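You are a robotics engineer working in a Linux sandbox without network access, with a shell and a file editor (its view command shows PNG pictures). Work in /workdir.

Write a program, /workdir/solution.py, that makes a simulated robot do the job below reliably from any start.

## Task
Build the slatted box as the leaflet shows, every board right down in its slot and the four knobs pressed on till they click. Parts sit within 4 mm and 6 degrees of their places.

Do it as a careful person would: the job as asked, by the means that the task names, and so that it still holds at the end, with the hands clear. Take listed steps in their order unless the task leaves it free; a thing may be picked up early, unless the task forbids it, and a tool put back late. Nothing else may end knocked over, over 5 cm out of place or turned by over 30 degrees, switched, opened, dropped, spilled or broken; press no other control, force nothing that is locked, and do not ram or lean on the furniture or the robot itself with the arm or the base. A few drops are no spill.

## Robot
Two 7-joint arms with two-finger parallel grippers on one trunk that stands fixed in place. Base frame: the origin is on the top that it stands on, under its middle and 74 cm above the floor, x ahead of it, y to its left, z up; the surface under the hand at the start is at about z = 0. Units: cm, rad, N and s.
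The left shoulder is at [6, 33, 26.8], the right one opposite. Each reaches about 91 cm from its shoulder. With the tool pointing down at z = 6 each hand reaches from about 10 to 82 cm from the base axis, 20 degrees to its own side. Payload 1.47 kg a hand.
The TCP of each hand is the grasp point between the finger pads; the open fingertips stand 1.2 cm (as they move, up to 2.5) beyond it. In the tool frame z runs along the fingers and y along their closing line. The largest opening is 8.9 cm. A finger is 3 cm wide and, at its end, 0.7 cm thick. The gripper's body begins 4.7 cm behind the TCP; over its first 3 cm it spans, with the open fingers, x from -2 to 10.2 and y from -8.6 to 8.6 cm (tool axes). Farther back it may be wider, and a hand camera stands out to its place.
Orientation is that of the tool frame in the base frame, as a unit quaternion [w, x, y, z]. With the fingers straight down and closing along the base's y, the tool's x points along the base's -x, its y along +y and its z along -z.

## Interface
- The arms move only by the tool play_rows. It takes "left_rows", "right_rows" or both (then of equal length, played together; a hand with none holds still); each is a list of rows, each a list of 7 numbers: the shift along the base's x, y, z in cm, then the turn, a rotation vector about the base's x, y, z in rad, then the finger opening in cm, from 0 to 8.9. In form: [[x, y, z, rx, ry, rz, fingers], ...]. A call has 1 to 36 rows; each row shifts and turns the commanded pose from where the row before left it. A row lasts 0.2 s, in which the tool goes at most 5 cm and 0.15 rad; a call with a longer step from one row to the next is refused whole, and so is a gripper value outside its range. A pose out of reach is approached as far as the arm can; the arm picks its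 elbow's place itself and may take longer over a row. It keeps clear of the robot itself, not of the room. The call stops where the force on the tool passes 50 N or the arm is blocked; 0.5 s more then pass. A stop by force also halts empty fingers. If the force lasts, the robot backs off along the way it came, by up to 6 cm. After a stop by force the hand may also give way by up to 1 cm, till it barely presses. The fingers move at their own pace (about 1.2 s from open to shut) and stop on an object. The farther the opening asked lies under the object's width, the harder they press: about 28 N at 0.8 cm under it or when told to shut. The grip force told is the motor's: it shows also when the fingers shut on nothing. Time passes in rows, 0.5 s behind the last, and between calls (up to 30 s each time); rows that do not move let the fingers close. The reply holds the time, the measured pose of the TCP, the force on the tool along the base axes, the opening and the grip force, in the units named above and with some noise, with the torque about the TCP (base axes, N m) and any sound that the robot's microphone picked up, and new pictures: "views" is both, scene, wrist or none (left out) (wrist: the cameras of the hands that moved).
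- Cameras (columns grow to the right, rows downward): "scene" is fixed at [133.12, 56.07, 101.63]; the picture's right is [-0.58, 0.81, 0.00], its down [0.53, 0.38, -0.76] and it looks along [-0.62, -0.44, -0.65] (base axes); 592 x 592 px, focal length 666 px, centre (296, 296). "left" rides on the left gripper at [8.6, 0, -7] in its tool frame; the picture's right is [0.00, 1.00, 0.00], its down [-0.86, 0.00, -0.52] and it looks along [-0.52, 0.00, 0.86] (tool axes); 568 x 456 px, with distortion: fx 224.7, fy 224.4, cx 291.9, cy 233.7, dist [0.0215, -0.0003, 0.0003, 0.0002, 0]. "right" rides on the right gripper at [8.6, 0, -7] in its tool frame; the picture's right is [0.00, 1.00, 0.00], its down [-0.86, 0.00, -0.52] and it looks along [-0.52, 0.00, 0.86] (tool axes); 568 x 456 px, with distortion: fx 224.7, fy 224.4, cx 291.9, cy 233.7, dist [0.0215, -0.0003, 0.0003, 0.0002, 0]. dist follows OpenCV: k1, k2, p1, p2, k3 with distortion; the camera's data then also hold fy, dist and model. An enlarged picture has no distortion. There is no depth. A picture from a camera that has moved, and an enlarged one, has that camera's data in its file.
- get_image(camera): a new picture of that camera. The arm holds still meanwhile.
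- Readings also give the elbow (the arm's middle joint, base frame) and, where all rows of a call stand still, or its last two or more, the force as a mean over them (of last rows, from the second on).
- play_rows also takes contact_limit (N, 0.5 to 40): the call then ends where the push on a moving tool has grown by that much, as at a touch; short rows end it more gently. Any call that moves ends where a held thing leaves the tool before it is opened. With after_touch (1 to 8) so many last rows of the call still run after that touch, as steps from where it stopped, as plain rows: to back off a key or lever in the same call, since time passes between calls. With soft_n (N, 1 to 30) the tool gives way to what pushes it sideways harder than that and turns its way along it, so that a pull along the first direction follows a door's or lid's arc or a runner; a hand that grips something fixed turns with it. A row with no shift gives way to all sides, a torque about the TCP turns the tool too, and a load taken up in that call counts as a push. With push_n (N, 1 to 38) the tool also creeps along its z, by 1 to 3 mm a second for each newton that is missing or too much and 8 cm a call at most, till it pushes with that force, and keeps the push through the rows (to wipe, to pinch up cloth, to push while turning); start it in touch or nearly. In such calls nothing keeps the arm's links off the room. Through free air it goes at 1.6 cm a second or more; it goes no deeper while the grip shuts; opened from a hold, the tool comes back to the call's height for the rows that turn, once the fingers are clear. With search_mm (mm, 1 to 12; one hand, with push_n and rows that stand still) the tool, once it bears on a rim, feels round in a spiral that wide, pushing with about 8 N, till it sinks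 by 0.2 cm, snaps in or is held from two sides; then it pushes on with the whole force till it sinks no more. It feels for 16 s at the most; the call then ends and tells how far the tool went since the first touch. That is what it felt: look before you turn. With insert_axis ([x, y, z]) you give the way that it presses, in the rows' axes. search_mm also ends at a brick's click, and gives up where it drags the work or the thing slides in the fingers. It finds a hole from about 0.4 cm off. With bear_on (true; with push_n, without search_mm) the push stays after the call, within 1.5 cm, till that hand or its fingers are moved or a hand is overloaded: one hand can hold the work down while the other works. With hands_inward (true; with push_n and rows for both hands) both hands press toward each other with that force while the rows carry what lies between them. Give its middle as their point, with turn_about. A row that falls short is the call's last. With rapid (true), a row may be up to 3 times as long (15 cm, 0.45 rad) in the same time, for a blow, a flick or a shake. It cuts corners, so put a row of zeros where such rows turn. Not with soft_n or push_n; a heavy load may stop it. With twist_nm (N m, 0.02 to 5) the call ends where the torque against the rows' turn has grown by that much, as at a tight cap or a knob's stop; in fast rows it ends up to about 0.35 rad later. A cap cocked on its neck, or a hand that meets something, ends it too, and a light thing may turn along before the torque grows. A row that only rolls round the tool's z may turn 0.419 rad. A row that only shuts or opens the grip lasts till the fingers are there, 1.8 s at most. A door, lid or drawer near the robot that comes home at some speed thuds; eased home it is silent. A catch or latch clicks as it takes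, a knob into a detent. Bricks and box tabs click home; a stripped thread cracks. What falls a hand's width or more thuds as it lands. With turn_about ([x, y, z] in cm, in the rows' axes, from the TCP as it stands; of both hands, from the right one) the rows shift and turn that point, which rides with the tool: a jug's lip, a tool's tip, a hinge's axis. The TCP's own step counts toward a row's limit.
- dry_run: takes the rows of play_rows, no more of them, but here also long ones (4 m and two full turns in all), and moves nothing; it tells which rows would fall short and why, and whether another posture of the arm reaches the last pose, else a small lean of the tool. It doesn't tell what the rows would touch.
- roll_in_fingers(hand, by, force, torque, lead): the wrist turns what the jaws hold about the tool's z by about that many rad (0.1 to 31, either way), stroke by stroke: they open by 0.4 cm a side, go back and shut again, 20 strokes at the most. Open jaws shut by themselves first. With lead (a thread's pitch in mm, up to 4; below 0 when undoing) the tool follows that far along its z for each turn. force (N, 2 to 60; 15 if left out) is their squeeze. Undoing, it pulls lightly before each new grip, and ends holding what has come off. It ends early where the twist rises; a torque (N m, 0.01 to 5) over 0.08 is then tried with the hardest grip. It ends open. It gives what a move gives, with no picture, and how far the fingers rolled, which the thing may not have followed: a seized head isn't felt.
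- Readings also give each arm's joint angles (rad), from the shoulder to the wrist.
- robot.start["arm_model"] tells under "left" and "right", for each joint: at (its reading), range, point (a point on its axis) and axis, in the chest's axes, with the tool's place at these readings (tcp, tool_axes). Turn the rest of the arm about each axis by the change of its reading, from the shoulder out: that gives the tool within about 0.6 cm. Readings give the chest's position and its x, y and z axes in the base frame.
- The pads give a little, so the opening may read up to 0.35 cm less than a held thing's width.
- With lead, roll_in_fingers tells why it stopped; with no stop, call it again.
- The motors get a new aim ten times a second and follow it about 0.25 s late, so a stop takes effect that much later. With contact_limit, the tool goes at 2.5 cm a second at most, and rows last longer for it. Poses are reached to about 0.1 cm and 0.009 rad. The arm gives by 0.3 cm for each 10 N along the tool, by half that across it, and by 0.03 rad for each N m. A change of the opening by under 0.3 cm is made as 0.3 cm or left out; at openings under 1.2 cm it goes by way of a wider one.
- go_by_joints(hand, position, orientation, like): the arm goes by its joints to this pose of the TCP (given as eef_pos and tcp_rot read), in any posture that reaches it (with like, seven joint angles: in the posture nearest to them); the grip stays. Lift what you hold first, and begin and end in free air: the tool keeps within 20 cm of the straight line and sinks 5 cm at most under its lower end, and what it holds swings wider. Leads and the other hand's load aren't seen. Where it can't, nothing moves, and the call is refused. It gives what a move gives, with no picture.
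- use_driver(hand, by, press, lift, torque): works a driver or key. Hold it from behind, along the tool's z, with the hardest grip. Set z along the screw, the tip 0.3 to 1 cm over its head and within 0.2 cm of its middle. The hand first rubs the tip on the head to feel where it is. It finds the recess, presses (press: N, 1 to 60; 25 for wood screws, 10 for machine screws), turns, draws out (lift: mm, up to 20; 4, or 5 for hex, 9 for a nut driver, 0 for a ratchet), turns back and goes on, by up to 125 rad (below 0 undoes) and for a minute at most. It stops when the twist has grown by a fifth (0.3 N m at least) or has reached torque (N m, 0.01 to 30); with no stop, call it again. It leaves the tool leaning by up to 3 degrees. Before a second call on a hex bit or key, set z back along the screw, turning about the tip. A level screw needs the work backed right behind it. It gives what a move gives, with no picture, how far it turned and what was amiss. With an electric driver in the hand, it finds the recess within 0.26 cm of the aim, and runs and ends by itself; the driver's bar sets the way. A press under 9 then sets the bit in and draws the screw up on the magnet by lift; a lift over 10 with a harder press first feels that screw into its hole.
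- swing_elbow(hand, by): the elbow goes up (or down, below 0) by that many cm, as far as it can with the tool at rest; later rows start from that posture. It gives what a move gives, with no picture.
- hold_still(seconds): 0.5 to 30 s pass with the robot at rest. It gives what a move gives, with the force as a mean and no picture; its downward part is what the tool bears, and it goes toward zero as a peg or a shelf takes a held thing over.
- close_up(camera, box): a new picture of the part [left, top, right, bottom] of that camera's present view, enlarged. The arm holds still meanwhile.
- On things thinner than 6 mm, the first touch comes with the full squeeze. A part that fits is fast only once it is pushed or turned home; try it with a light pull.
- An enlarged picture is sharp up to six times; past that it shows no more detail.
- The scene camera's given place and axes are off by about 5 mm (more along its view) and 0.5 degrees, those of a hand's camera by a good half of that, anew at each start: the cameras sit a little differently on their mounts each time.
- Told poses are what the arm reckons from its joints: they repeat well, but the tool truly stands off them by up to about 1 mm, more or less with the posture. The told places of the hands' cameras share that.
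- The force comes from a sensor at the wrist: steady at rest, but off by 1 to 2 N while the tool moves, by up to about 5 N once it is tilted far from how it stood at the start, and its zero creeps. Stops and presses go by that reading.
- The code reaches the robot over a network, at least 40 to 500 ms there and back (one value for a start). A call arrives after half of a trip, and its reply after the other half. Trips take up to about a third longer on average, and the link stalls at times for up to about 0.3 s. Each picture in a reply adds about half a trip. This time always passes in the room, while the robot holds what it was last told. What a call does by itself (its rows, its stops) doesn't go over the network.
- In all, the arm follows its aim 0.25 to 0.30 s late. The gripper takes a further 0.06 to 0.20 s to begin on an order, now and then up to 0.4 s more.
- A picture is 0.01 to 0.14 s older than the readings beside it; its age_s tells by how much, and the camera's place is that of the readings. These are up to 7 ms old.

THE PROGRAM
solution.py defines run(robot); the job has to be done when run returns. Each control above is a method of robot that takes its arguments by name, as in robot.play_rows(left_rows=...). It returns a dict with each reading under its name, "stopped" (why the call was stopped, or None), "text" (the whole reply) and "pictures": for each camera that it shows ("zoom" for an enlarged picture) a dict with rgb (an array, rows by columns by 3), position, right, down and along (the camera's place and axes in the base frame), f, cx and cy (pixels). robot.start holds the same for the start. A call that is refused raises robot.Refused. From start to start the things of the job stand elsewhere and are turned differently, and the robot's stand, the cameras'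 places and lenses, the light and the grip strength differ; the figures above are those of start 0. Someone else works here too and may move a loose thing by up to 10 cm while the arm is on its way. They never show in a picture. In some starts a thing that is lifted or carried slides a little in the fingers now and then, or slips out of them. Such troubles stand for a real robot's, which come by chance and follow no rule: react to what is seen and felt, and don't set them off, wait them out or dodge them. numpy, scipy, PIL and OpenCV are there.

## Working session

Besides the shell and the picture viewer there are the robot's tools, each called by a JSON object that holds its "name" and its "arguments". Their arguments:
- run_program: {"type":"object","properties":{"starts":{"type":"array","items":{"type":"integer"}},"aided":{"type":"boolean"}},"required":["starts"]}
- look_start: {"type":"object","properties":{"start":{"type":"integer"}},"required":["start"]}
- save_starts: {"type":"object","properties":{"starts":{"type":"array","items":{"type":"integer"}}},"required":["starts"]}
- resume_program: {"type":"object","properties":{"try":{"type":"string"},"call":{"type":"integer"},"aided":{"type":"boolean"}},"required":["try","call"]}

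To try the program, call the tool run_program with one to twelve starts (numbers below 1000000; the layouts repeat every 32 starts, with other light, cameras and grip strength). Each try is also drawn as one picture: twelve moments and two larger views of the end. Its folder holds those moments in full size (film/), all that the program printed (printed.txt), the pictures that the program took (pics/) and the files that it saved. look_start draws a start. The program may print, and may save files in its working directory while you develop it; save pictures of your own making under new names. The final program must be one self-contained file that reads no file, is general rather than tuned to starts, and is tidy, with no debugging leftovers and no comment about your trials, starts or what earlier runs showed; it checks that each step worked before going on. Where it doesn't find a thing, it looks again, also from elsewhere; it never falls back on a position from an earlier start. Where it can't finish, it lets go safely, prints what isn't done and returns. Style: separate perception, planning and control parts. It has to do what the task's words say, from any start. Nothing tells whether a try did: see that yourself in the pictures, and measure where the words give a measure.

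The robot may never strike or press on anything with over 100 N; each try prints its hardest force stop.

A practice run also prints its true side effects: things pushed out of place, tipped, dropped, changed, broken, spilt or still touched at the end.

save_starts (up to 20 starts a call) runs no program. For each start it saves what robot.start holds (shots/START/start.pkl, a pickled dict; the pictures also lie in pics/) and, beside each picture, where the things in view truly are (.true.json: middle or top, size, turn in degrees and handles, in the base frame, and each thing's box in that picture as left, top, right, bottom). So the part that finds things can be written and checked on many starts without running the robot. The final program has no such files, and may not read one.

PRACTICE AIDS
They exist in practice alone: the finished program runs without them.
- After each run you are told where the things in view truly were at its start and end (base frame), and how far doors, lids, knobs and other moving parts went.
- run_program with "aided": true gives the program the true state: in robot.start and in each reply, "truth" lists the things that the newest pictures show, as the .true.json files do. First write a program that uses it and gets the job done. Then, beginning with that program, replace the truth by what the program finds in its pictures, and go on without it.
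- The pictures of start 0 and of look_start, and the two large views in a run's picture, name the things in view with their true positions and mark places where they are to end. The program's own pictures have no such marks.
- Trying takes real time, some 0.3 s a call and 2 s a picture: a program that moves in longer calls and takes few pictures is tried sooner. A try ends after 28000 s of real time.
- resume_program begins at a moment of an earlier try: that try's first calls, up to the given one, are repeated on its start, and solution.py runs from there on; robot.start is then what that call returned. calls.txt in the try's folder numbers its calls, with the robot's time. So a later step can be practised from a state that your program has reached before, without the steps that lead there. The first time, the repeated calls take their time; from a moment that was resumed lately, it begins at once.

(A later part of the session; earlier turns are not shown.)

```bash
cd /workdir && cat src/f_job.py
```

```text
# ======================================================================================================
# The job
# ======================================================================================================

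CLICK_FORCES = (12, 20, 26, 32, 38)
SEATING_FORCES = (8, 14)
# Where a part is tried, off the aim, while it catches on the rim of its seat.
NUDGES = ((0, 0), (0.1, 0.1), (-0.1, -0.1), (0.1, -0.1), (-0.1, 0.1), (0.25, 0), (-0.25, 0), (0, 0.25), (0, -0.25))
TOLERANCE = 0.3               # by which a part may be off its place and still count as seated


class Stuck(Exception):
    """The job can't go on."""


class Builder:
    def __init__(self, robot):
        self.arms = {side: Arm(robot, side) for side in SIDES}
        self.scene_eye = Eye(robot, "scene")
        self.scene = Scene()
        self.floor = None
        self.seats = []           # the places in the box
        self.slots = []           # the places in the holders

    # ---- moving

    def travel(self, arm, goal, alone=True):
        """Takes a hand to a pose at carrying height or above; with `alone` the other makes room first."""
        for other in self.arms.values():
            if alone and other is not arm:
                self.travel(other, RESTS[other.side], alone=False)
        if np.abs(arm.tool - goal)[:3].max() > 0.2:
            arm.unflip()
            for station in route(arm.side, arm.aim, goal, round(arm.opening, 1), self.scene.things, arm.load):
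                stopped = arm.glide(station, stride=3.5)
                arm.raise_elbow()
                if stopped and arm.glide(at_height(arm.aim, HIGH_WAY), at_height(station, HIGH_WAY), station):
                    raise Stuck(f"the {arm.side} arm is blocked")

    # ---- looking round

    def look_from_afar(self, things=()):
        bodies = [body for arm in self.arms.values() for body in arm.body()]
        return self.scene_eye.look(self.scene_eye.start_pose, things, bodies)

    def look_twice(self, arm, part, support):
        """Views of a part from the hand and from afar, both set right by the support; None if that has moved."""
        things = [part, support] if support else [part]
        near = arm.look(things)
        if support and not self.scene.track([near], support):
            return None
        far = self.look_from_afar(things)
        known = [thing for thing in self.scene.group(support) if thing is not part] if support else []
        return [near, far] if not known or self.scene.align(far, known) else [near]

    def look_round(self, spot, radius):
        """Views of what is round a spot, from two sides and from afar."""
        arm, views = self.arms["left" if spot[1] > 0 else "right"], []
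        area = [Thing("area", frame((*spot[:2], 0)), [turned([(radius, 0), (radius, 10)], "plain", sides=8)])]
        for turn in (-75, 75):
            self.travel(arm, viewpoint(arm.side, (*spot[:2], 3), turn, 25))
            views.append(arm.look(area))
        return [*views, self.look_from_afar(area)]

    def overviews(self):
        """Pairs of pictures of the table, from one lookout after the other."""
        for lookout in LOOKOUTS:
            views = []
            for side, arm in self.arms.items():
                self.travel(arm, lookout[side], alone=False)
                views.append(arm.look())
            yield views

    def survey(self):
        """Finds the floor board, the holders with their parts, the leaflet and the knobs."""
        scene, missing = self.scene, ["floor", *HOLDERS, "leaflet"]
        for views in self.overviews():
            for kind in missing:
                scene.discover(views, kind)
            missing = [kind for kind in missing if not scene.of_kind(kind)]
            if not missing:
                scene.discover_knobs(views)
                return views
        raise Stuck("not found: " + ", ".join(missing))

    def calibrate(self, arm):
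        """Learns how a hand's camera sits on its mount, from views of the floor board from three sides."""
        for _ in range(3):
            views = []
            for turn in (-85, 0, 85):
                self.travel(arm, viewpoint(arm.side, self.floor.position, turn, 21))
                views.append(arm.look([self.floor]))
            if self.scene.calibrate(views, self.floor):
                return
            self.search(self.floor)
        raise Stuck("the floor board can't be made out clearly")

    def calibrate_scene_camera(self):
        view = self.look_from_afar()
        if self.scene.align(view, [thing for thing in self.scene.things if thing.kind != "leaflet"], reach=3.0):
            self.scene_eye.camera = view.camera

    def search(self, thing):
        """Looks all over the table for a thing, and its group, that isn't where it was."""
        if thing.kind == "knob" and not thing.support:
            return self.search_knobs()
        if not any(self.scene.relocate(views, thing) for views in self.overviews()):
            raise Stuck(f"lost sight of the {(thing.support or thing).kind}")

    def search_knobs(self):
        scene = self.scene
        scene.things = scene.apart_from([knob for knob in scene.of_kind("knob") if knob.seat and not knob.support])
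        for views in self.overviews():
            scene.discover_knobs(views)
            if len(scene.of_kind("knob")) >= len(CORNERS):
                break

    def recover(self, part, seats):
        """Finds a part that has gone astray: in one of these seats, or wherever it has got to."""
        scene, part.seat = self.scene, None
        self.empty_hands()
        views = self.look_round(part.middle, 22)
        if any(scene.find_seated(views, part, seat) for seat in seats):
            return
        for views in itertools.chain([views], ([*views, self.look_from_afar()] for views in self.overviews())):
            if scene.find_fallen(views, part, 0.4):
                radius = np.linalg.norm(part.corners() - part.middle, axis=1).max() + 3
                if scene.find_fallen(self.look_round(part.middle, radius), part, 0.65):
                    return
        raise Stuck(f"a {part.kind} has fallen and can't be found")

    # ---- taking and putting

    def sight(self, arm, transfer):
        """Looks at a part from where it is to be taken; False if the plan has to be made anew."""
        part, scene = transfer.part, self.scene
        planned = part.pose = part.pose @ frame(yaw=transfer.pick_turn)
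        arm.asked_opening = transfer.grasp.opening
        self.travel(arm, hover_over(part.kind, part.pose @ transfer.grasp.pose))
        view = arm.look(scene.group(part))
        if not part.seat:
            if not scene.refit([view, self.look_from_afar([part])], part):
                raise Astray
            return is_near(part.pose, planned, 1.0, 5)
        if not scene.track([view], part):
            self.search(part)
            return False
        if part.support:
            fit([view], [part], scene.things, IN_SLOT, reach=0.7)
        else:
            part.pose = frame((*part.position[:2], 0), yaw_of(planned))
            part.seat = table_seat(part.pose)
        scene.read_grooves(view)
        if part.solids is PLAIN_POST:
            self.travel(arm, viewpoint(arm.side, part.position, 0, 22))
            scene.read_grooves(arm.look([part]))
            return False
        return is_near(part.pose, planned, 1.5, 8)

    def seize(self, arm, part, grasp, way_back):
        """Comes up to a part from that far back and grips it; if the fingers don't get it, goes back there."""
        goal = part.pose @ grasp.pose
        near = shifted(goal, 5.5 * unit(way_back))
        arm.glide(shifted(goal, way_back), near)
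        arm.settle(near, tolerance=0.15)
        touched = arm.feel_along((goal - near)[:3, 3], 6)
        if not touched or is_near(arm.tool, goal, 0.5, 3):
            if not touched:
                arm.settle(goal)
            if touched or grasp.by_rims and arm.feel_along((0, 0, -0.9), 3, stride=0.15):
                arm.rise(0.35)
            arm.grip(0)
            if arm.holds(grasp):
                arm.load, part.seat = (part, grasp), None
                return True
            arm.grip(grasp.opening)
        arm.glide(shifted(goal, way_back))
        return False

    def take(self, arm, part, grasp):
        """Comes down on a part, grips it and lifts it."""
        goal = part.pose @ grasp.pose
        way_up = (hover_over(part.kind, goal) - goal)[:3, 3]
        if not self.seize(arm, part, grasp, way_up):
            raise Astray
        arm.glide(shifted(arm.aim, way_up), stride=1.5)

    def hand_over(self, giver, handover):
        """Passes the part in one hand to the other."""
        (part, grasp), taker = giver.load, self.arms[other_side(giver.side)]
        self.travel(giver, handover.pose @ grasp.pose)
        taker.asked_opening = handover.grasp.opening
        for _ in range(3):
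            self.travel(taker, part.pose @ handover.grasp.pose @ frame((0, 0, -10)), alone=False)
            giver.grip(0)
            self.scene.refit([taker.look([part], giver.body()), giver.look([part], taker.body()),
                              self.look_from_afar([part])], part)
            giver.load = (part, replace(grasp, pose=inverse(part.pose) @ giver.tool))
            if self.seize(taker, part, handover.grasp, -9 * taker.aim[:3, 2]):
                giver.release()
                giver.glide(giver.aim @ frame((0, 0, -8)))
                return taker
        raise Stuck(f"a {part.kind} can't be passed to the other hand")

    def take_aim(self, arm, seat, turn):
        """Looks at the part in the hand and at its seat: the tool's pose with the part seated.

        None if the seat isn't where it was.
        """
        part, grasp = arm.load
        views = self.look_twice(arm, part, seat.support)
        if views is None:
            return None
        self.scene.follow_in_hand(views, part, arm.tool)
        arm.load = (part, replace(grasp, pose=inverse(part.pose) @ arm.tool))
        return seat.pose @ frame(yaw=turn) @ arm.load[1].pose

    def lower(self, arm, seat, goal, limit):
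        """Lowers the tool till the push grows by the limit, slowly near the rim and the bottom: by how much it is short."""
        heights = [arm.aim[2, 3] - goal[2, 3]]
        while heights[-1] > -1.4:
            heights.append(heights[-1] - (0.5 if 1.0 < heights[-1] < seat.depth - 0.8 else 0.2))
        arm.play([shifted(arm.aim, (0, 0, height - heights[0])) for height in heights[1:]], contact_limit=limit)
        return arm.tool[2, 3] - goal[2, 3]

    def insert(self, arm, seat, goal):
        """Lowers the part in the hand into its seat; True if it is felt to be in, and can't but slide home."""
        corners = apply(goal @ inverse(arm.tool), arm.load[0].corners())
        foot = apply(inverse(goal), corners[corners[:, 2] < corners[:, 2].min() + 0.5])
        for nudge in NUDGES:
            above = shifted(goal, seat.pose[:3, :3] @ (*nudge, seat.depth + 0.7))
            arm.glide(above, stride=1.5)
            arm.settle(above, foot)
            short = self.lower(arm, seat, goal, 7)
            if not seat.support:
                return True
            if not -0.4 < short - seat.depth < 0.4:
                break
        if short > 0.4:
            short = self.lower(arm, seat, goal, 11)
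        return -0.4 < short < max(0.4, min(seat.depth - 3, 1.5))

    def shows_seated(self, arm, seat, turn):
        """Whether the part in the hand is seen in its seat, having slid in the fingers on the way."""
        part = arm.load[0]
        part.pose = seat.pose @ frame(yaw=turn)
        views = self.look_twice(arm, part, seat.support)
        return bool(views) and self.scene.misfit(views, part) < TOLERANCE

    def put(self, arm, seat, grasp):
        """Brings the part in the hand to a seat and lets it go there; False if it doesn't get in."""
        part, others = arm.load[0], self.scene.apart_from([arm.load[0]])
        for _ in range(1 if part.kind == "knob" else 2):
            cost, turn = best_turn(arm.side, part.kind, grasp, seat.pose, seat.turns, others)
            if cost == np.inf:
                return False
            self.travel(arm, hover_over(part.kind, seat.pose @ frame(yaw=turn) @ grasp.pose))
            goal = self.take_aim(arm, seat, turn)
            if goal is None:
                self.search(seat.support)
                continue
            if (not is_near(arm.load[1].pose, grasp.pose, 0.6, 4)
                    and best_turn(arm.side, part.kind, arm.load[1], seat.pose, [turn], others)[0] == np.inf):
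                if seat.support is self.floor:
                    return False
                goal = seat.pose @ frame(yaw=turn) @ grasp.pose      # the slot levels a part that has swung
                arm.glide(at_height(goal, arm.aim[2, 3]))
            elif seat.support and arm.aim[2, 3] > goal[2, 3] + seat.depth + 4:
                arm.glide(shifted(goal, (0, 0, seat.depth + 2.5)))
                goal = self.take_aim(arm, seat, turn)
            if goal is not None and (self.insert(arm, seat, goal) or self.shows_seated(arm, seat, turn)):
                arm.release()
                part.pose, part.seat = seat.pose @ frame(yaw=turn), seat
                arm.rise_to(max(carry_height(part.kind), arm.aim[2, 3] + 4))
                return True
            arm.rise_to(carry_height(part.kind))
        seat.setbacks.append((arm.side, grasp.tilt))
        return False

    def empty_hands(self):
        """Lays what is still in a hand on a bare spot, and lifts both hands clear."""
        for arm in self.arms.values():
            while arm.load:
                with suppress(Astray):
                    arm.rise_to(CARRY_HEIGHT)
                    for spot in bare_spots(self.scene.apart_from([arm.load[0]]))[:1]:
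                        self.travel(arm, tool_pose((*spot[:2, 3], CARRY_HEIGHT), 0))
                    arm.feel_along((0, 0, -CARRY_HEIGHT), 4)
                    arm.release()
            arm.rise_to(CARRY_HEIGHT)

    def press_down(self, arm, part, grasp, forces):
        """Presses with the shut fingertips on a part's top where it was held: by how much that is then too high."""
        back, top = arm.aim, apply(part.pose, (grasp.pose[0, 3], 0, part.height))
        tip = (-np.clip(tilt_of(back) / 12, -1.3, 1.3), 0, fingertip_reach(0))
        on_top = shifted(back, top - apply(back, tip))
        above = at_height(on_top, max(back[2, 3], on_top[2, 3] + 1.5))
        arm.grip(0)
        arm.glide(above)
        arm.settle(above)
        touched = arm.feel_along((0, 0, (on_top - above)[2, 3] - 1.3), 5, stride=0.25)
        lowest = apply(arm.press(forces) if touched else arm.tool, tip)
        arm.asked_opening = grasp.opening
        arm.glide(above)
        return lowest[2] - top[2] if touched else np.inf

    def confirm(self, arm, part, grasp):
        """Makes sure that a part that has been let go in the box is right down in its place; False if it isn't."""
        self.travel(arm, hover_over(part.kind, part.pose @ grasp.pose))
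        if part.kind == "knob":
            clicks = arm.clicks
            for _ in range(2):
                height = self.press_down(arm, part, grasp, CLICK_FORCES)
                if arm.clicks > clicks:
                    return True
            return height < TOLERANCE
        views = self.look_twice(arm, part, part.support)
        return (views and self.scene.misfit(views, part) < TOLERANCE
                or self.press_down(arm, part, grasp, SEATING_FORCES) < TOLERANCE)

    def carry_out(self, transfer):
        arm, part, grasp, seats = self.arms[transfer.side], transfer.part, transfer.grasp, [transfer.seat]
        try:
            if not self.sight(arm, transfer):
                return
            seats += [part.seat] if part.seat else []
            seats += stopovers(self.scene.things, part.kind, self.vacant(self.slots, part.kind))
            self.take(arm, part, grasp)
            if transfer.handover:
                arm, grasp = self.hand_over(arm, transfer.handover), transfer.handover.grasp
            if not any(self.put(arm, seat, grasp) for seat in seats):
                raise Astray
            if not part.support:      # laid on the table, it may have rolled over
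                self.recover(part, [])
        except Astray:
            self.recover(part, seats)
        if part.seat in self.seats and not self.confirm(arm, part, grasp):
            self.recover(part, [])

    def drag_clear(self, part):
        """Drags a fallen part that can't be gripped where it lies into the open; False if there is no way."""
        way = dragging(self.scene.things, part)
        if way:
            side, tool, shift = way
            arm = self.arms[side]
            arm.asked_opening = 0
            self.travel(arm, hover_over(part.kind, tool))
            arm.glide(shifted(tool, (0, 0, 1.5)))
            if arm.feel_along((0, 0, -2.5), 3, stride=0.25):
                arm.drag(shift)
            self.recover(part, [])
        return bool(way)

    # ---- the steps

    def vacant(self, seats, kind):
        """Those of the seats for this kind of part in which nothing stands."""
        return [seat for seat in seats if seat.kind == kind and not occupants(seat, self.scene.of_kind(kind))]

    def unfilled(self, kind):
        """The seats in the box that haven't got their part of this kind for good."""
        return [seat for seat in self.seats
                if seat.kind == kind and all(thing.seat is not seat for thing in self.scene.things)]

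    def plan(self, kind):
        things, free_seats = self.scene.things, self.vacant(self.slots + self.seats, kind)
        parts = [part for part in self.scene.of_kind(kind) if part.seat not in self.seats]
        for part in parts:
            if not part.seat:
                upright = kind != "knob" and rescue(things, part, stopovers(things, kind, free_seats))
                return upright or laying_down(things, part)
        return next_transfer(things, parts, self.unfilled(kind), free_seats)

    def do_step(self, kind):
        for _ in range(6 * len(self.unfilled(kind)) + 6):
            if kind == "knob" and len(self.scene.of_kind(kind)) < len(CORNERS):
                self.search_knobs()
            transfer = self.plan(kind)
            if transfer:
                self.carry_out(transfer)
            elif not any(self.drag_clear(part) for part in self.scene.of_kind(kind) if not part.seat):
                raise Stuck(f"there is no way to bring a {kind} to its place")
            if not self.unfilled(kind):
                return
        raise Stuck(f"too many attempts at a {kind}")

    def prepare(self):
        """Finds the kit and learns how the three cameras sit."""
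        for arm in self.arms.values():
            arm.untwist()
        views = self.survey()
        self.floor = self.scene.of_kind("floor")[0]
        self.slots = [thing.seat for thing in self.scene.things if thing.support]
        self.seats = [Seat(kind, place, self.floor, depth, SYMMETRY[kind])
                      for kind, depth, places in STEPS for place in places]
        for arm in reversed(self.arms.values()):
            self.calibrate(arm)
        for thing in self.scene.things:
            if thing is not self.floor and not thing.support:
                self.scene.track(views, thing)
        self.calibrate_scene_camera()

    def inspect(self):
        """The parts at the top of the finished box that don't show in their places."""
        views = self.look_round(self.floor.position, 16)[:2]
        self.scene.track(views, self.floor)
        return [part for part in self.scene.group(self.floor)[1:]
                if part.kind not in ("post", "green slat") and self.scene.misfit(views, part) > 0.7]

    def build(self):
        self.prepare()
        for kind, _, _ in STEPS:
            self.do_step(kind)
        for part in self.inspect():
            print(f"Not sure that the {part.kind} at {part.position[:2].round()} is right in its place.")

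    def withdraw(self):
        self.empty_hands()
        for arm in self.arms.values():
            self.travel(arm, RESTS[arm.side], alone=False)


def run(robot):
    builder = Builder(robot)
    try:
        builder.build()
    except (Stuck, robot.Refused) as reason:
        print(f"Can't go on: {reason}.")
        for kind, _, places in STEPS:
            left = len(builder.unfilled(kind)) if builder.seats else len(places)
            if left:
                print(f"Not done: {kind}, {left} of {len(places)}.")
    with suppress(Stuck, robot.Refused):
        builder.withdraw()
```

```bash
cd /workdir && sed -n 1,290p src/c_perception.py
```

```text
# ======================================================================================================
# Perception: shapes are found by their colours, then laid onto the edges in the pictures
# ======================================================================================================

# The hue of each paint as (log R/G, log B/G), with the table taken as white.
HUES = {"plain": (0.0, 0.0), "wood": (0.21, -0.32), "teal": (-0.22, -0.05), "sage": (-0.20, -0.18),
        "mint": (-0.41, -0.27), "cream": (0.06, -0.15), "pink": (0.43, 0.11)}
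PAINTS = set(HUES) - {"plain"}
EDGE_STEP = 4.0               # pixels between the points at which an outline is checked

# How far a pose may be off, as three shifts (cm) and three turns (rad) in its own axes.
ON_TABLE = (2.0, 2.0, 0.08, 0.003, 0.003, 0.2)
ON_MOUNT = (0.3, 0.3, 0.3, 0.006, 0.006, 0.006)
IN_SLOT = (0.25, 0.08, 0.05, 0.015, 0.004, 0.015)
IN_HAND = (0.2, 0.04, 0.4, 0.004, 0.05, 0.004)
LET_GO = (0.1, 0.1, 0.4, 0.01, 0.015, 0.01)
FALLEN = (0.7, 0.7, 0.7, 0.15, 0.15, 0.15)
AS_FOUND = (0.2, 0.2, 0.2, 0.02, 0.02, 0.02)
FLAT = (2.0, 2.0, 0.02, 0.001, 0.001, 0.2)
FIXED = (1e-6,) * 6
SWELL = 0.02                  # by which all edges in a picture may show too far out or in


@dataclass
class Camera:
    """What has been learnt about a camera: how it truly sits on its mount, and its colour cast."""
    mount: np.ndarray
    cast: np.ndarray | None = None


class View:
    """An undistorted picture and where it was taken from; `blockers` stand in front of the lens."""

    def __init__(self, camera, picture, blockers=()):
        self.camera, self.blockers = camera, list(blockers)
        self.rgb = picture["rgb"].astype(np.float32)
        self.focal = picture["f"]
        self.centre = np.array([picture["cx"], picture["cy"]]) - 0.5
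        self.told = np.eye(4)
        self.told[:3] = np.column_stack([picture[key] for key in ("right", "down", "along", "position")])

    @property
    def pose(self):
        return self.told @ self.camera.mount

    def project(self, points):
        """The pixels and the depths of points."""
        local = apply(inverse(self.pose), points)
        return self.centre + self.focal * local[..., :2] / np.maximum(local[..., 2:], 0.1), local[..., 2]

    def rays(self, pixels):
        rays = np.column_stack([(pixels - self.centre) / self.focal, np.ones(len(pixels))]) @ self.pose[:3, :3].T
        return rays / np.linalg.norm(rays, axis=1)[:, None]

    def contains(self, pixels, margin=4):
        return ((pixels > margin) & (pixels < np.array(self.rgb.shape[1::-1]) - margin)).all(-1)

    def trace(self, pixels, scene):
        """For each pixel the distance, the thing and the colour that ought to show there."""
        rays = self.rays(pixels)
        distance = np.full(len(rays), np.inf)
        owner, colour = np.full(len(rays), None), np.full(len(rays), "plain", object)
        for thing in [*scene, *self.blockers]:
            into = inverse(thing.pose)
            origin, local_rays = apply(into, self.pose[:3, 3]), rays @ into[:3, :3].T
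            for solid in thing.solids:
                entry = solid.entry(origin, local_rays)
                nearer = entry < distance
                distance[nearer], owner[nearer], colour[nearer] = entry[nearer], thing, solid.colour
        return distance, owner, colour

    def mask_without(self, things):
        """Zero where these things show, one elsewhere."""
        mask = np.ones(self.rgb.shape[:2], np.float32)
        for thing in things:
            for solid in thing.solids:
                pixels, depth = self.project(apply(thing.pose, solid.skin))
                if (depth > 1).sum() > 2:
                    cv2.fillConvexPoly(mask, cv2.convexHull(pixels[depth > 1].astype(np.int32)), 0)
        return cv2.erode(mask, np.ones((5, 5)))

    @cached_property
    def hue(self):
        level = np.log(cv2.GaussianBlur(self.rgb, (0, 0), 0.9) + 4)
        hue = level[..., [0, 2]] - level[..., [1]]
        if self.camera.cast is None:
            table = self.project(np.mgrid[40:70, -45:45, 0:1].reshape(3, -1).T)[0]
            table = table[self.contains(table)][None]
            brightness = sample(level[..., 1], table)[0]
            self.camera.cast = np.median(sample(hue, table)[0][brightness > np.percentile(brightness, 30)], axis=0)
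        return hue - self.camera.cast

    @cached_property
    def likeness(self):
        """For each paint, how likely each pixel is to show it."""
        odds = {paint: (1 + (hue_gap(self.hue, paint) / 0.11) ** 2) ** -4 for paint in HUES}
        total = sum(odds.values()) + 1e-4
        return {paint: (value / total).astype(np.float32) for paint, value in odds.items()}


def hue_gap(hues, paint):
    """How far hues lie from a paint's, which deepens in the shade."""
    pure = np.array(HUES[paint], np.float32)
    shade = np.clip(hues @ pure / (pure @ pure + 1e-9), 0.85, 1.5)
    return np.linalg.norm(hues - shade[..., None] * pure, axis=-1)


def sample(image, pixels):
    return cv2.remap(np.ascontiguousarray(image), pixels.astype(np.float32), None, cv2.INTER_LINEAR,
                     borderMode=cv2.BORDER_REPLICATE)


def walk_round(view, ring):
    """Points at even steps of pixels round a closed line, and its outward normals in the picture."""
    pixels, depth = view.project(ring)
    sides = np.roll(pixels, -1, 0) - pixels
    lengths = np.linalg.norm(sides, axis=1) + 1e-9
    ends = np.cumsum(lengths)
    stations = np.arange(EDGE_STEP / 2, ends[-1], EDGE_STEP)
    side = np.searchsorted(ends, stations)
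    share = 1 - (ends[side] - stations) / lengths[side]
    after = (side + 1) % len(ring)
    share = share * depth[side] / (share * depth[side] + (1 - share) * depth[after])
    points = ring[side] + share[:, None] * (ring[after] - ring[side])
    sense = np.sign(cv2.contourArea(pixels.astype(np.float32), oriented=True))
    return points, sense * np.column_stack([sides[side, 1], -sides[side, 0]]) / lengths[side, None]


@dataclass
class Edge:
    """A stretch of a thing's outline in a view."""
    points: np.ndarray
    normals: np.ndarray       # outward, in the picture
    paint: str
    backdrop: np.ndarray | None     # the hues beyond it; None round a hole in the paint


def outline(view, thing, scene):
    """The edges of a thing that ought to show in a view."""
    loops = []
    for solid in thing.solids:
        corners = apply(thing.pose, solid.corners)
        pixels, depth = view.project(corners)
        if solid.colour in PAINTS and depth.min() > 1:
            hull = cv2.convexHull(pixels.astype(np.float32), returnPoints=False)[:, 0]
            loops.append((corners[hull], solid.colour, False))
    for rim in HOLES.get(thing.kind, []) if loops else []:
        rim = apply(thing.pose, rim)
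        if unit(np.cross(rim[1] - rim[0], rim[2] - rim[1])) @ unit(view.pose[:3, 3] - rim[0]) > 0.25:
            loops.append((rim, thing.solids[0].colour, True))
    for ring, paint, is_hole in loops:
        points, normals = walk_round(view, ring)
        inside = view.contains(view.project(points)[0], margin=6)
        points, normals = points[inside], normals[inside]
        if len(points):
            pixels = view.project(points)[0]
            traced = view.trace(np.vstack([pixels - 1.5 * normals, pixels + 3 * normals]), scene)
            (_, beyond), (owner, neighbour), (within, without) = (np.split(values, 2) for values in traced)
            if is_hole:
                shows = (owner == thing) & (neighbour == thing)
            else:
                shows = (owner == thing) & (within == paint) & (without != paint) & (without != "hand")
                shows &= beyond > np.linalg.norm(points - view.pose[:3, 3], axis=1) - 1.0
            if shows.any():
                backdrop = np.array([HUES.get(colour, HUES["plain"]) for colour in without[shows]])
                yield Edge(points[shows], normals[shows], paint, None if is_hole else backdrop)


def find_edge(view, edge, reach):
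    """Where, within `reach` along the normals, the paint really ends: the pixels, and whether it does."""
    pixels, depth = view.project(edge.points)
    span = np.clip(reach * view.focal / depth, 2.5, 60)[:, None]
    steps = np.arange(-int(span.max()) - 6, int(span.max()) + 7)
    lines = pixels[:, None] + steps[None, :, None] * edge.normals[:, None]
    profile = sample(view.rgb, lines)
    slope = gaussian_filter1d(profile, 0.9, axis=1, order=1)
    contrast = np.linalg.norm(slope, axis=2) / (gaussian_filter1d(profile.mean(2), 2.0, axis=1) + 40)
    gap = hue_gap(sample(view.hue, lines), edge.paint)
    if edge.backdrop is None:
        ending = np.roll(1 - gap / 0.3, -3, axis=1) * (slope.sum(2) > 0)
    else:
        match = np.maximum(1 - gap / (hue_gap(edge.backdrop, edge.paint)[:, None] + 0.02), 0)
        match = gaussian_filter1d(match, 0.8, axis=1)
        ending = np.roll(match, 3, axis=1) - np.roll(match, -3, axis=1)
    peaks = (contrast >= np.roll(contrast, 1, axis=1)) & (contrast >= np.roll(contrast, -1, axis=1))
    usable = peaks & (np.abs(steps) <= span) & (ending > 0.25) & (contrast > 0.025) & view.contains(lines)
    merit = np.where(usable, ending * np.sqrt(contrast) / (1 + (steps / span) ** 2), 0)
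    rows, best = np.arange(len(pixels)), np.clip(merit.argmax(1), 1, len(steps) - 2)
    before, at, after = (contrast[rows, best + k] for k in (-1, 0, 1))
    exact = steps[best] + np.clip(0.5 * (before - after) / np.minimum(before - 2 * at + after, -1e-9), -0.5, 0.5)
    return pixels + exact[:, None] * edge.normals, merit.max(1) > 0


def fit(views, things, scene, spread, reach=1.0, pivot=None, calibrate=False):
    """Moves things as one body, about the pivot or the first of them, till their outlines meet the edges.

    With `calibrate` the views' camera is moved on its mount as well.
    """
    start = (things[0].pose if pivot is None else pivot).copy()
    relative = [inverse(start) @ thing.pose for thing in things]
    camera = views[0].camera
    mount, body, state = camera.mount, start, np.zeros(12 + len(views))
    stiffness = np.r_[spread, ON_MOUNT if calibrate else FIXED, [SWELL] * len(views)] ** -2.0
    for span in np.geomspace(reach, 0.12, 3 + int(3 * reach)):
        matches = []
        for view, thing in itertools.product(views, things):
            for edge in outline(view, thing, scene):
                targets, found = find_edge(view, edge, span)
                matches.append((view, apply(inverse(body), edge.points[found]), edge.normals[found], targets[found]))
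        for _ in range(4):
            curvature, gradient = np.diag(stiffness), stiffness * state
            for view, points, normals, targets in matches:
                into_view = inverse(view.pose) @ body
                local = apply(into_view, points)
                pixel = local[:, 2] / view.focal
                swell = np.tile([other is view for other in views], (len(points), 1))
                miss = (normals * (view.centre + local[:, :2] / pixel[:, None] - targets)).sum(1) * pixel
                miss += swell @ state[12:]
                pull = np.column_stack([normals, -(normals * local[:, :2]).sum(1) / local[:, 2]])
                own_pull = pull @ into_view[:3, :3]
                slopes = np.hstack([own_pull, np.cross(points, own_pull), -pull, -np.cross(local, pull), swell])
                weights = 2 * pixel / (0.025 ** 2 + (0.3 * pixel) ** 2) / (1 + (miss / (span / 3 + pixel / 2)) ** 2) ** 2
                curvature = curvature + slopes.T @ (weights[:, None] * slopes)
                gradient = gradient + slopes.T @ (weights * miss)
            state = state - np.linalg.solve(curvature, gradient)
            body = start @ small_motion(state[:6])
            if calibrate:
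                camera.mount = mount @ small_motion(state[6:12])
        for thing, place in zip(things, relative):
            thing.pose = body @ place


def outline_met(views, things, scene):
    """How many cm of the things' outlines ought to show in the views, and how many of them do.

    An edge isn't missed where the picture is overexposed.
    """
    due = met = 0.0
    for view, thing in itertools.product(views, things):
        for edge in outline(view, thing, scene):
            pixels, depth = view.project(edge.points)
            found = find_edge(view, edge, 0.12)[1]
            glaring = sample(view.rgb, (pixels - 2 * edge.normals)[None])[0].max(1) > 248
            due += EDGE_STEP * depth[found | ~glaring].sum() / view.focal
            met += EDGE_STEP * depth[found].sum() / view.focal
    return due, met


def agreement(views, things, scene):
    """The share of the things' outlines that the views bear out; zero if too little of them shows."""
    due, met = outline_met(views, things, scene)
    return met / due if due > 2.0 else 0.0


def likely_poses(views, things, others, count):
    """The poses on the table of the first thing at which the things, as one body, best match their colours.

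    Colours that the others account for are left out.
    """
    cell, margin = 0.5, 60
    grid = np.mgrid[15:85:cell, -70:70:cell].transpose(1, 2, 0)
    marks = [(point, solid.colour) for thing in things for solid in thing.solids if solid.colour in PAINTS
             for point in apply(inverse(things[0].pose) @ thing.pose, solid.marks)]
    marks = [marks[i] for i in np.random.default_rng(0).permutation(len(marks))[:200]]
    masks = [view.mask_without([*others, *view.blockers]) for view in views]

    @lru_cache(None)
    def layer(height, paint):
        total, seen = 0.06, 0.3
        for view, mask in zip(views, masks):
            pixels, depth = view.project(np.dstack([grid, np.full(grid.shape[:2], height)]))
            shows = view.contains(pixels) * (depth > 1) * sample(mask, pixels)
            painted = 0.7 * view.likeness[paint] + 0.3 * (1 - view.likeness["plain"])
            total, seen = total + shows * sample(painted, pixels), seen + shows
        return np.pad((total / seen).astype(np.float32), margin)

    yaws = [0] if things[0].kind == "knob" else range(0, 360, 5)
    scores = np.zeros((len(yaws), *grid.shape[:2]), np.float32)
    for score, yaw in zip(scores, yaws):
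        for (x, y, z), (_, colour) in zip(apply(frame(yaw=yaw), [point for point, _ in marks]), marks):
            i, j = margin + round(x / cell), margin + round(y / cell)
            score += layer(round(2 * z) / 2, colour)[i:i + grid.shape[0], j:j + grid.shape[1]]
    poses = []
    for _ in range(count):
        k, i, j = np.unravel_index(scores.argmax(), scores.shape)
        poses.append(frame([*grid[i, j], 0], yaws[k]))
        like = np.abs(wrap(np.array(yaws) - yaws[k])) < 25
        scores[like, max(i - 5, 0):i + 6, max(j - 5, 0):j + 6] = 0
```

```bash
cd /workdir && sed -n 290,550p src/c_perception.py; cat tplan.py ev.sh seg.sh; ls
```

```text
        scores[like, max(i - 5, 0):i + 6, max(j - 5, 0):j + 6] = 0
    return poses


def paint_evidence(view, points, paint, others):
    """How much a view speaks for a paint at points, or against it; zero where other things hide or explain it."""
    pixels = np.dstack(np.meshgrid(*(np.arange(0, size, 2) for size in view.rgb.shape[1::-1])))
    distance, owner, colour = view.trace(pixels.reshape(-1, 2), others)
    distance[(colour == paint) | [thing is not None and thing.kind == "leaflet" for thing in owner]] = 0
    telling = cv2.erode(np.minimum(distance, 1000).reshape(pixels.shape[:2]), np.ones((3, 3)))
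    pixels, depth = view.project(points)
    shows = view.contains(pixels) & (depth > 1)
    shows &= np.linalg.norm(points - view.pose[:3, 3], axis=-1) < sample(telling, pixels / 2) + 0.5
    return shows * (sample(view.likeness[paint], pixels) - 0.4)


def likely_falls(views, part, others, count):
    """The poses, however turned, at which a part best fills the space where the views show its paint."""
    cell, low, shape = 0.5, np.array([10, -75, -0.25]), np.array([160, 300, 32])
    cells = low + cell * np.moveaxis(np.indices(shape), 0, -1)
    paint, middle = part.solids[0].colour, np.array([0, 0, part.height / 2])
    evidence = sum(paint_evidence(view, cells.reshape(shape[0], -1, 3), paint, others) for view in views)
    evidence = evidence.reshape(shape)
    evidence[..., 0] = -1
    rng, swarm = np.random.default_rng(0), 400
    marks = rng.permutation(np.vstack([solid.marks for solid in part.solids if solid.colour == paint]))[:120] - middle

    def merit_of(middles, turns):
        points = middles[:, None] + marks @ turns.as_matrix().transpose(0, 2, 1)
        indices = np.clip(np.round((points - low) / cell).astype(int), 0, shape - 1)
        return evidence[tuple(indices.T)].mean(0)

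    weights = np.maximum(evidence, 0).ravel() ** 4 + 1e-12
    middles = rng.choice(cells.reshape(-1, 3), swarm, p=weights / weights.sum())
    turns = Rotation.from_quat(rng.normal(size=(swarm, 4)))
    merits = merit_of(middles, turns)
    for boldness in np.geomspace(1, 0.03, 400):
        tried = (middles + rng.normal(0, 2.0 * boldness, (swarm, 3)),
                 Rotation.from_rotvec(rng.normal(0, 0.6 * boldness, (swarm, 3))) * turns)
        gains = merit_of(*tried) - merits
        better = gains > 0
        middles[better], turns[better], merits[better] = tried[0][better], tried[1][better], (merits + gains)[better]
    poses = []
    for best in np.argsort(-merits):
        pose = small_motion(np.r_[middles[best], turns[best].as_rotvec()]) @ frame(-middle)
        if len(poses) < count and not any(is_near(pose @ frame(yaw=turn), other, 2.0, 25)
                                          for other in poses for turn in FITTING_TURNS[part.kind]):
            poses.append(pose)
    return poses


def knob_lies(knob, pose):
    """The ways in which a knob may lie about at this pose; they differ mainly in where its socket shows."""
    middle = np.array([0, 0, knob.height / 2])
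    return [frame(apply(pose, middle), yaw, lean) @ frame(-middle)
            for lean, yaws in ((0, 1), (105, 9), (155, 4)) for yaw in np.arange(yaws) * 360 / yaws]


def carry_along(things, pose):
    """Moves things as one body so that the first comes to the pose."""
    motion = pose @ inverse(things[0].pose)
    for thing in things:
        thing.pose = motion @ thing.pose


def ranked(views, things, others, poses, spread):
    """Fits things as one body from each of these poses of the first: (agreement, fitted pose), best first."""
    before, scene, results = things[0].pose, [*things, *others], []
    for pose in poses:
        carry_along(things, pose)
        fit(views, things, scene, spread, reach=1.5)
        due, met = outline_met(views, things, scene)
        results.append((2 * met - due, met / max(due, 5.0), things[0].pose))
    carry_along(things, before)
    return [result[1:] for result in sorted(results, key=lambda result: -result[0])]


def locate(views, things, others, count=4):
    """Looks for things that stand together anywhere on the table: (agreement, pose of the first), best first."""
    return ranked(views, things, others, likely_poses(views, things, others, count), ON_TABLE)


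def rest_on_table(part):
    lowest = part.corners()[:, 2].min()
    if lowest < 0.3:
        part.pose = shifted(part.pose, (0, 0, -lowest))


def best_lie(views, part, others, poses):
    """Fits a fallen part from each of these poses: (agreement, pose) of the best that neither floats nor is sunk."""
    for share, pose in ranked(views, [part], others, poses, FALLEN):
        lying = Thing(part.kind, pose)
        rest_on_table(lying)
        if -0.62 < min(lying.corners()[:, 2].min(), gap_between(lying, others)) < 1.2:
            return share, lying.pose
    return 0.0, poses[0]


def groove_turn(view, post, scene):
    """By how much a post has to be turned for its grooves to be where they show; None if that isn't plain."""
    def shade(xs, ys):
        spots = apply(post.pose, [(x, y, POST_TOP) for x in xs for y in ys])
        pixels = view.project(spots)[0]
        shows = view.contains(pixels) & (view.trace(pixels, [t for t in scene if t is not post])[0]
                                         > np.linalg.norm(spots - view.pose[:3, 3], axis=1))
        return np.log(sample(view.rgb, pixels[None])[0] + 4) if shows.all() else None

    deep, across = np.linspace(0.8, 1.15, 3), np.linspace(-0.55, 0.0, 4)
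    corners = shade((-1.1, -0.95, 0.95, 1.1), (-1.1, -0.95, 0.95, 1.1))
    merits = {}
    for turn, (sx, sy) in {0: (1, 1), 90: (-1, 1), 180: (-1, -1), -90: (1, -1)}.items():
        grooves = [shade(sx * deep, sy * across), shade(sx * across, sy * deep)]
        if corners is None or any(groove is None for groove in grooves):
            return None
        merits[turn] = min(np.median(np.linalg.norm(groove - np.median(corners, axis=0), axis=1)) for groove in grooves)
    best, second = sorted(merits, key=merits.get, reverse=True)[:2]
    return best if merits[best] > 1.5 * merits[second] + 0.05 else None


def flattened(pose):
    return frame((*pose[:2, 3], 0), yaw_of(pose))


class Scene:
    """All that is known to be on the table or in a hand."""

    def __init__(self):
        self.things = []

    def of_kind(self, kind):
        return [thing for thing in self.things if thing.kind == kind]

    def group(self, thing):
        """The things that stand or move together with this one, the lowest first."""
        base = thing.support or thing
        return [base, *(other for other in self.things if other.support is base)]

    def apart_from(self, things):
        return [thing for thing in self.things if thing not in things]

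    def discover(self, views, kind):
        """Takes note of the floor board, the leaflet or a holder with its parts, if the views show it."""
        base = Thing(kind, frame())
        depth, slots = HOLDERS.get(kind, (0, ()))
        group = [base, *(Thing(part, frame(place), PLAIN_POST if part == "post" else None,
                               Seat(part, frame(place), base, depth, FITTING_TURNS[part])) for part, place in slots)]
        share, pose = locate(views, group, self.things)[0]
        if share > 0.55:
            carry_along(group, pose)
            self.things += group

    def discover_knobs(self, views):
        """Takes note of the knobs on the table that weren't known."""
        for share, pose in locate(views, [Thing("knob", frame())], self.things, count=10):
            if share > 0.7 and all(np.linalg.norm((pose - knob.pose)[:3, 3]) > 2 for knob in self.of_kind("knob")):
                self.things.append(Thing("knob", flattened(pose), seat=table_seat(flattened(pose))))

    def track(self, views, thing, reach=1.2):
        """Brings the pose of a thing and its group up to date; False if it isn't about where it was."""
        group = self.group(thing)
        before = group[0].pose
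        carry_along(group, flattened(before))
        fit(views, group, self.things, ON_TABLE, reach)
        if agreement(views, group, self.things) > (0.45 if is_near(group[0].pose, before, 0.4, 1.5) else 0.65):
            return True
        carry_along(group, before)
        return False

    def relocate(self, views, thing):
        """Finds a thing and its group that have been moved; False if the views don't show them."""
        group = self.group(thing)
        poses = [pose for share, pose in locate(views, group, self.apart_from(group), count=6) if share > 0.65]
        if poses:
            alike = [pose for pose in poses if np.linalg.norm((pose - poses[0])[:2, 3]) < 0.7]
            carry_along(group, min(alike, key=lambda pose: abs(yaw_of(inverse(group[0].pose) @ pose))))
        return bool(poses)

    def calibrate(self, views, floor):
        """Learns from views of the floor board how their camera sits on its mount; False if they disagree."""
        camera, before = views[0].camera, floor.pose
        floor.pose = flattened(before)
        fit(views, [floor], self.things, FLAT, reach=2.0, calibrate=True)
        if all(agreement([view], [floor], self.things) > 0.8 for view in views):
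            return True
        camera.mount, floor.pose = np.eye(4), before
        return False

    def align(self, view, things, reach=0.8):
        """Corrects this one view by things whose poses are known; False if they don't show as they should."""
        known, view.camera = view.camera, replace(view.camera)
        fit([view], things, self.things, FIXED, reach, calibrate=True)
        if agreement([view], things, self.things) > 0.5:
            return True
        view.camera = known
        return False

    def follow_in_hand(self, views, part, tool):
        """Corrects the pose of a part that may have slid or swung in the fingers."""
        held, results = inverse(tool) @ part.pose, []
        for swing in (0,) if part.kind == "knob" else (0, -10, 10, -22, 22, -36, 36, -50, 50):
            part.pose = tool @ frame(pitch=swing) @ held
            fit(views, [part], self.things, IN_HAND, reach=1.2, pivot=tool)
            results.append((agreement(views, [part], self.things) - 0.1 * bool(swing), part.pose))
            if results[-1][0] > 0.75:
                break
        share, pose = max(results, key=lambda result: result[0])
        part.pose = pose if share > 0.35 else tool @ held

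    def find_seated(self, views, part, seat):
        """Takes note if a part that was lost just over this seat has dropped into it."""
        lost = part.pose
        if seat.support and np.linalg.norm((seat.pose - lost)[:2, 3]) < 4:
            turn = min(seat.turns, key=lambda turn: abs(wrap(yaw_of(inverse(seat.pose) @ lost) - turn)))
            part.pose = seat.pose @ frame(yaw=turn)
            if self.misfit(views, part) < 0.8:
                part.seat = seat
                return True
        part.pose = lost
        return False

    def find_fallen(self, views, part, least_share):
        """Finds a part however it lies; False if the views don't show it."""
        others = self.apart_from([part])
        part.solids = PLAIN_POST if part.kind == "post" else part.solids
        share, pose = best_lie(views, part, others, likely_falls(views, part, others, 10))
        if part.kind == "knob":
            share, pose = best_lie(views, part, others, knob_lies(part, pose))
        if share < least_share:
            return False
        if part.kind.endswith("slat") and pose[2, 2] < 0:     # it is the same either way up
            pose = pose @ frame((0, 0, SLAT_HEIGHT), roll=180)
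        part.pose, part.seat = pose, None
        if part.kind == "knob" and lean_of(part.pose) < 20 and part.position[2] < 0.8:
            part.pose = flattened(part.pose)
            part.seat = table_seat(part.pose)
        return True

    def refit(self, views, part):
        """Corrects the pose of a part that is in no seat; False if it doesn't show about there."""
        fit(views, [part], self.things, AS_FOUND)
        rest_on_table(part)
        return agreement(views, [part], self.things) > 0.5

    def read_grooves(self, view):
        for post in self.things:
            if post.solids is PLAIN_POST and post.seat:
                turn = groove_turn(view, post, self.things)
                if turn is not None:
                    post.pose, post.solids = post.pose @ frame(yaw=turn), SHAPES["post"]

    def misfit(self, views, part):
        """How far a part shows from where it is believed to be; infinite if it doesn't show there."""
        believed, corners = part.pose, part.corners()
        fit(views, [part], self.things, LET_GO, reach=1.0)
        share, shifts = agreement(views, [part], self.things), part.corners() - corners
        part.pose = believed
        return max(np.linalg.norm(shifts.mean(0)), shifts[:, 2].max()) if share > 0.55 else np.inf
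from dv import *
import sys
L=pickle.load(open('leaflets.pkl','rb'))
import glob,re
for d in sorted(glob.glob('runs/0[1-9]*_start*/log.txt')):
    m=re.findall(r'fit leaflet.*at \[(.*?)\] (\S+)',open(d).read())
    if m: L[int(d.split('start')[1].split('/')[0])%32]=frame([float(v) for v in m[-1][0].split(',')],float(m[-1][1]))
for s in [int(a) for a in sys.argv[1:]]:
    W=stats.world(s)+[Thing('leaflet',L[s])]; fl=[t for t in W if t.kind=='floor'][0]; o='%2d'%s; t0=time.time()
    slots=[]
    for t in W:
        if t.kind=='knob': t.seat=table_seat(t.pose)
        elif t.kind in SYMMETRY:
            h=Thing('x',frame(),SHAPES['floor']); t.seat=Seat(t.kind,t.pose,h,1.5,FITTING_TURNS[t.kind]); slots.append(t.seat)
    for kind,depth,places in STEPS:
        seats=[Seat(kind,p,fl,depth,SYMMETRY[kind]) for p in places]; o+=' |'
        for _ in range(9):
            parts=[t for t in W if t.kind==kind and t.seat not in seats]
            unf=[q for q in seats if all(t.seat is not q for t in W)]
            if not unf: break
            free=[q for q in slots+seats if q.kind==kind and not occupants(q,[t for t in W if t.kind==kind])]
            tr=next_transfer(W,parts,unf,free)
            if not tr: o+=' FAIL'; break
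            c,turn=best_turn(tr.side,kind,tr.grasp,tr.seat.pose,tr.seat.turns,[t for t in W if t is not tr.part])
            tr.part.pose=tr.seat.pose@frame(yaw=turn); tr.part.seat=tr.seat
            o+=' %s%d%s'%(tr.side[0],round(tilt_of(tr.grasp.pose)),'' if tr.seat in seats else '*')
            if tr.cost>8: o+='(%.0f)'%tr.cost
    print(o,'%.0fs'%(time.time()-t0),flush=True)
#!/bin/bash
# compact events of a batch: ev.sh 016 [width] [lines]
for d in /workdir/runs/$1*; do echo "== $(basename $d): snaps $(grep -c 'heard: snap' $d/log.txt)"; grep -E "^EVENT|Error" $d/log.txt | grep -v "heard: thud" | sed -e "s/^EVENT //; s/'', //g; s/, ''//g; s/; the commanded pose.*//; s/stopped in row [0-9]* //; s/'//g; s/ERR(own axes)/E/; s/, /,/g; s/find_fallen/ff/; s/ yaw .*//; s/ hand out of reach.*row/ OOR/" | cut -c1-${2:-110} | head -${3:-14} | tr '\n' ';'; echo; done
#!/bin/bash
# seg.sh RUN a b [width]
awk -v a="^ #$2 " -v b="^ #$3 " '$0~a{p=1} $0~b{p=0} p' /workdir/runs/$1/log.txt | grep -v -E "close_up|^EVENT.*t=" | sed -e 's/stopped in row//; s/(right hand)//; s/(left hand)//; s/ el\[[^]]*\]//; s/ T\[[^]]*\]//; s/, /,/g; s/(own axes)//; s/ t=[0-9.]*//; s/contact_limit/cl/; s/moved/mv/' | cut -c1-${4:-190}
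aim.py
build.py
colours.pkl
core.py
drop.py
dv.py
e1.py
e2.py
e3.py
edit.py
ev.sh
exp1.py
exp2.py
geo.py
hook.py
j.py
leaflets.pkl
lib0.py
lib1.py
mont.py
o1.txt
o2.txt
pics
pv.py
q1.py
reach.py
runs
seg.sh
shots
slips.py
solution.py
src
src_v16
src_v17
src_v18
src_v19
src_v20
start0
stats.py
sw.py
t1.py
t10.py
t11.py
t12.py
t13.py
t14.py
t15.py
t16.py
t17.py
t18.py
t19.py
t2.py
t20.py
t21.py
t22.py
t23.py
t24.py
t25.py
t26.py
t27.py
t28.py
t29.py
t3.py
t30.py
t31.py
t32.py
t33.py
t34.py
t4.py
t5.py
t6.py
t7.py
t8.py
t9.py
tab.py
th.py
tp0.txt
tp1.txt
tplan.py
```

```bash
cd /workdir && ls runs | tail -14; ./ev.sh 022 100 12 | grep -A1 -E "start(76|78|79|87)"; time python tplan.py 0 3 14 15
```

```text
021_start5
021_start8
022_start76
022_start77
022_start78
022_start79
022_start80
022_start81
022_start82
022_start83
022_start84
022_start85
022_start86
022_start87
== 022_start76: snaps 0
DROP divider [50.0,18.0,25.0];#136 ff divider -> True [51.8,13.0,6.5] lean 113  E [-5.87,-0.2,-0.18];#146 ff divider -> True [49.1,11.6,1.3] lean 78  E [0.02,0.11,0.1];rescue left divider rims True tilt 1 roll -12 grasp [4.9,1.3,5.2] -> ([0.0,0.0,8.2],0) [57.0,1.0,1.0;#161 refit [divider] -> False;#166 seize [divider] -> False;#171 refit [divider] -> False;#177 seize [divider] -> False;#182 refit [divider] -> False;#187 seize [divider] -> False;#189 t=377 [44.19,-23.24,24.55] (left hand): the held thing left the tool;
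--
== 022_start78: snaps 0
#102 lower post short 1.03;#104 lower post short 1.10;DROP end board [55.0,23.0,24.0];#150 ff end board -> True [61.2,25.3,1.6] lean 92  E [0.11,0.2,-0.01];#157 ff end board -> True [61.2,25.4,1.4] lean 90  E [0.2,0.03,-0.01];rescue None 1s;righting left lean 90 grasp tilt 20 world tilt 9 -> [34.0,28.0,0.0] lean 90 cost 5.0;#165 t=399 [60.15,24.12,4.62] (left hand): the held thing left the tool;#167 seize [end board] -> False;#174 ff end board -> True [61.3,25.5,1.5] lean 93  E [0.13,0.15,0.06];#181 ff end board -> True [61.3,25.4,1.4] lean 92  E [0.11,0.03,0.02];rescue None 1s;
== 022_start79: snaps 4
#98 lower post short 1.04;#102 lower post short 1.16;DROP divider [46.0,9.0,24.0];#126 ff divider -> True [43.1,4.8,1.5] lean 83  E [0.04,-0.02,0.05];#133 ff divider -> True [43.1,4.9,1.5] lean 83  E [-0.03,0.05,-0.03];rescue left divider rims True tilt 7 roll -7 grasp [4.9,1.3,5.2] -> ([0.0,0.0,8.2],0) [50.0,-5.0,1.0;#328 t=730 [35.8,-21.98,11.02] (right hand): the held thing left the tool;#338 ff knob -> True [34.3,-30.8,1.2] lean 0  E [0.08,0.03,-0.05];#348 ff knob -> True [34.3,-30.7,1.2] lean 0  E [0.07,0.06,-0.05];#395 t=876 [29.1,-21.87,17.99] (right hand): the held thing left the tool;#405 ff knob -> True [31.5,-18.8,1.3] lean 149  E [0.01,-0.1,-0.0];#416 ff knob -> True [31.4,-18.8,1.3] lean 151  E [0.06,0.02,0.01];
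--
== 022_start87: snaps 0
DROP end board [56.0,17.0,25.0];#139 ff end board -> True [49.5,19.6,2.0] lean 88  E [-0.03,0.05,-0.12];#146 ff end board -> True [49.5,19.6,1.9] lean 89  E [0.07,0.06,-0.08];rescue right end board rims True tilt -37 roll 1 grasp [0.7,-2.4,2.8] -> ([-4.0,0.0,8.2],0) [57.0,22;#159 t=325 [48.68,17.17,24.13] right OOR 6: the arm is stretched; short by 0.8 cm and 0.105 rad);#160 t=326 [48.63,17.08,24.19] right OOR 1: the arm is stretched; short by 0.4 cm and 0.052 rad);#161 t=328 [38.96,35.49,30.29] left OOR 10: the arm would meet the other arm; short by 0.3 cm and 0.;#162 t=329 [38.92,35.36,30.26] left OOR 1: the arm would meet the other arm; short by 0.9 cm and 0.0;#169 t=336 [48.55,17.01,24.17] right OOR 1: the arm is stretched; short by 0.2 cm and 0.052 rad);#170 t=337 [48.47,17.04,24.07] right OOR 1: the arm is stretched; short by 0.2 cm and 0.052 rad);
 0 | l20* r20 l20* r10 l20 l0 | l20 | r30 l10 | r10 r0 | r10 r0 | r10 r10 r0 r0 30s
 3 | r30 l20 l0 l0 | l10 | r20 l0 | r10 r0 | r10 r0 | l10 r10 r0 r-30(11) 48s
14 | l20 l0 l0 l0 | l0 | l10 l0 | r30 r20 | r20 r20 | l10 l0 r0 r0 19s
15 | l20 l10 l0 l0 | l0 | l10 l0 | r0 r0 | r0 r0 | r0 r0 r0 r0 32s
real	2m9.590s
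user	2m9.390s
sys	0m0.087s
```

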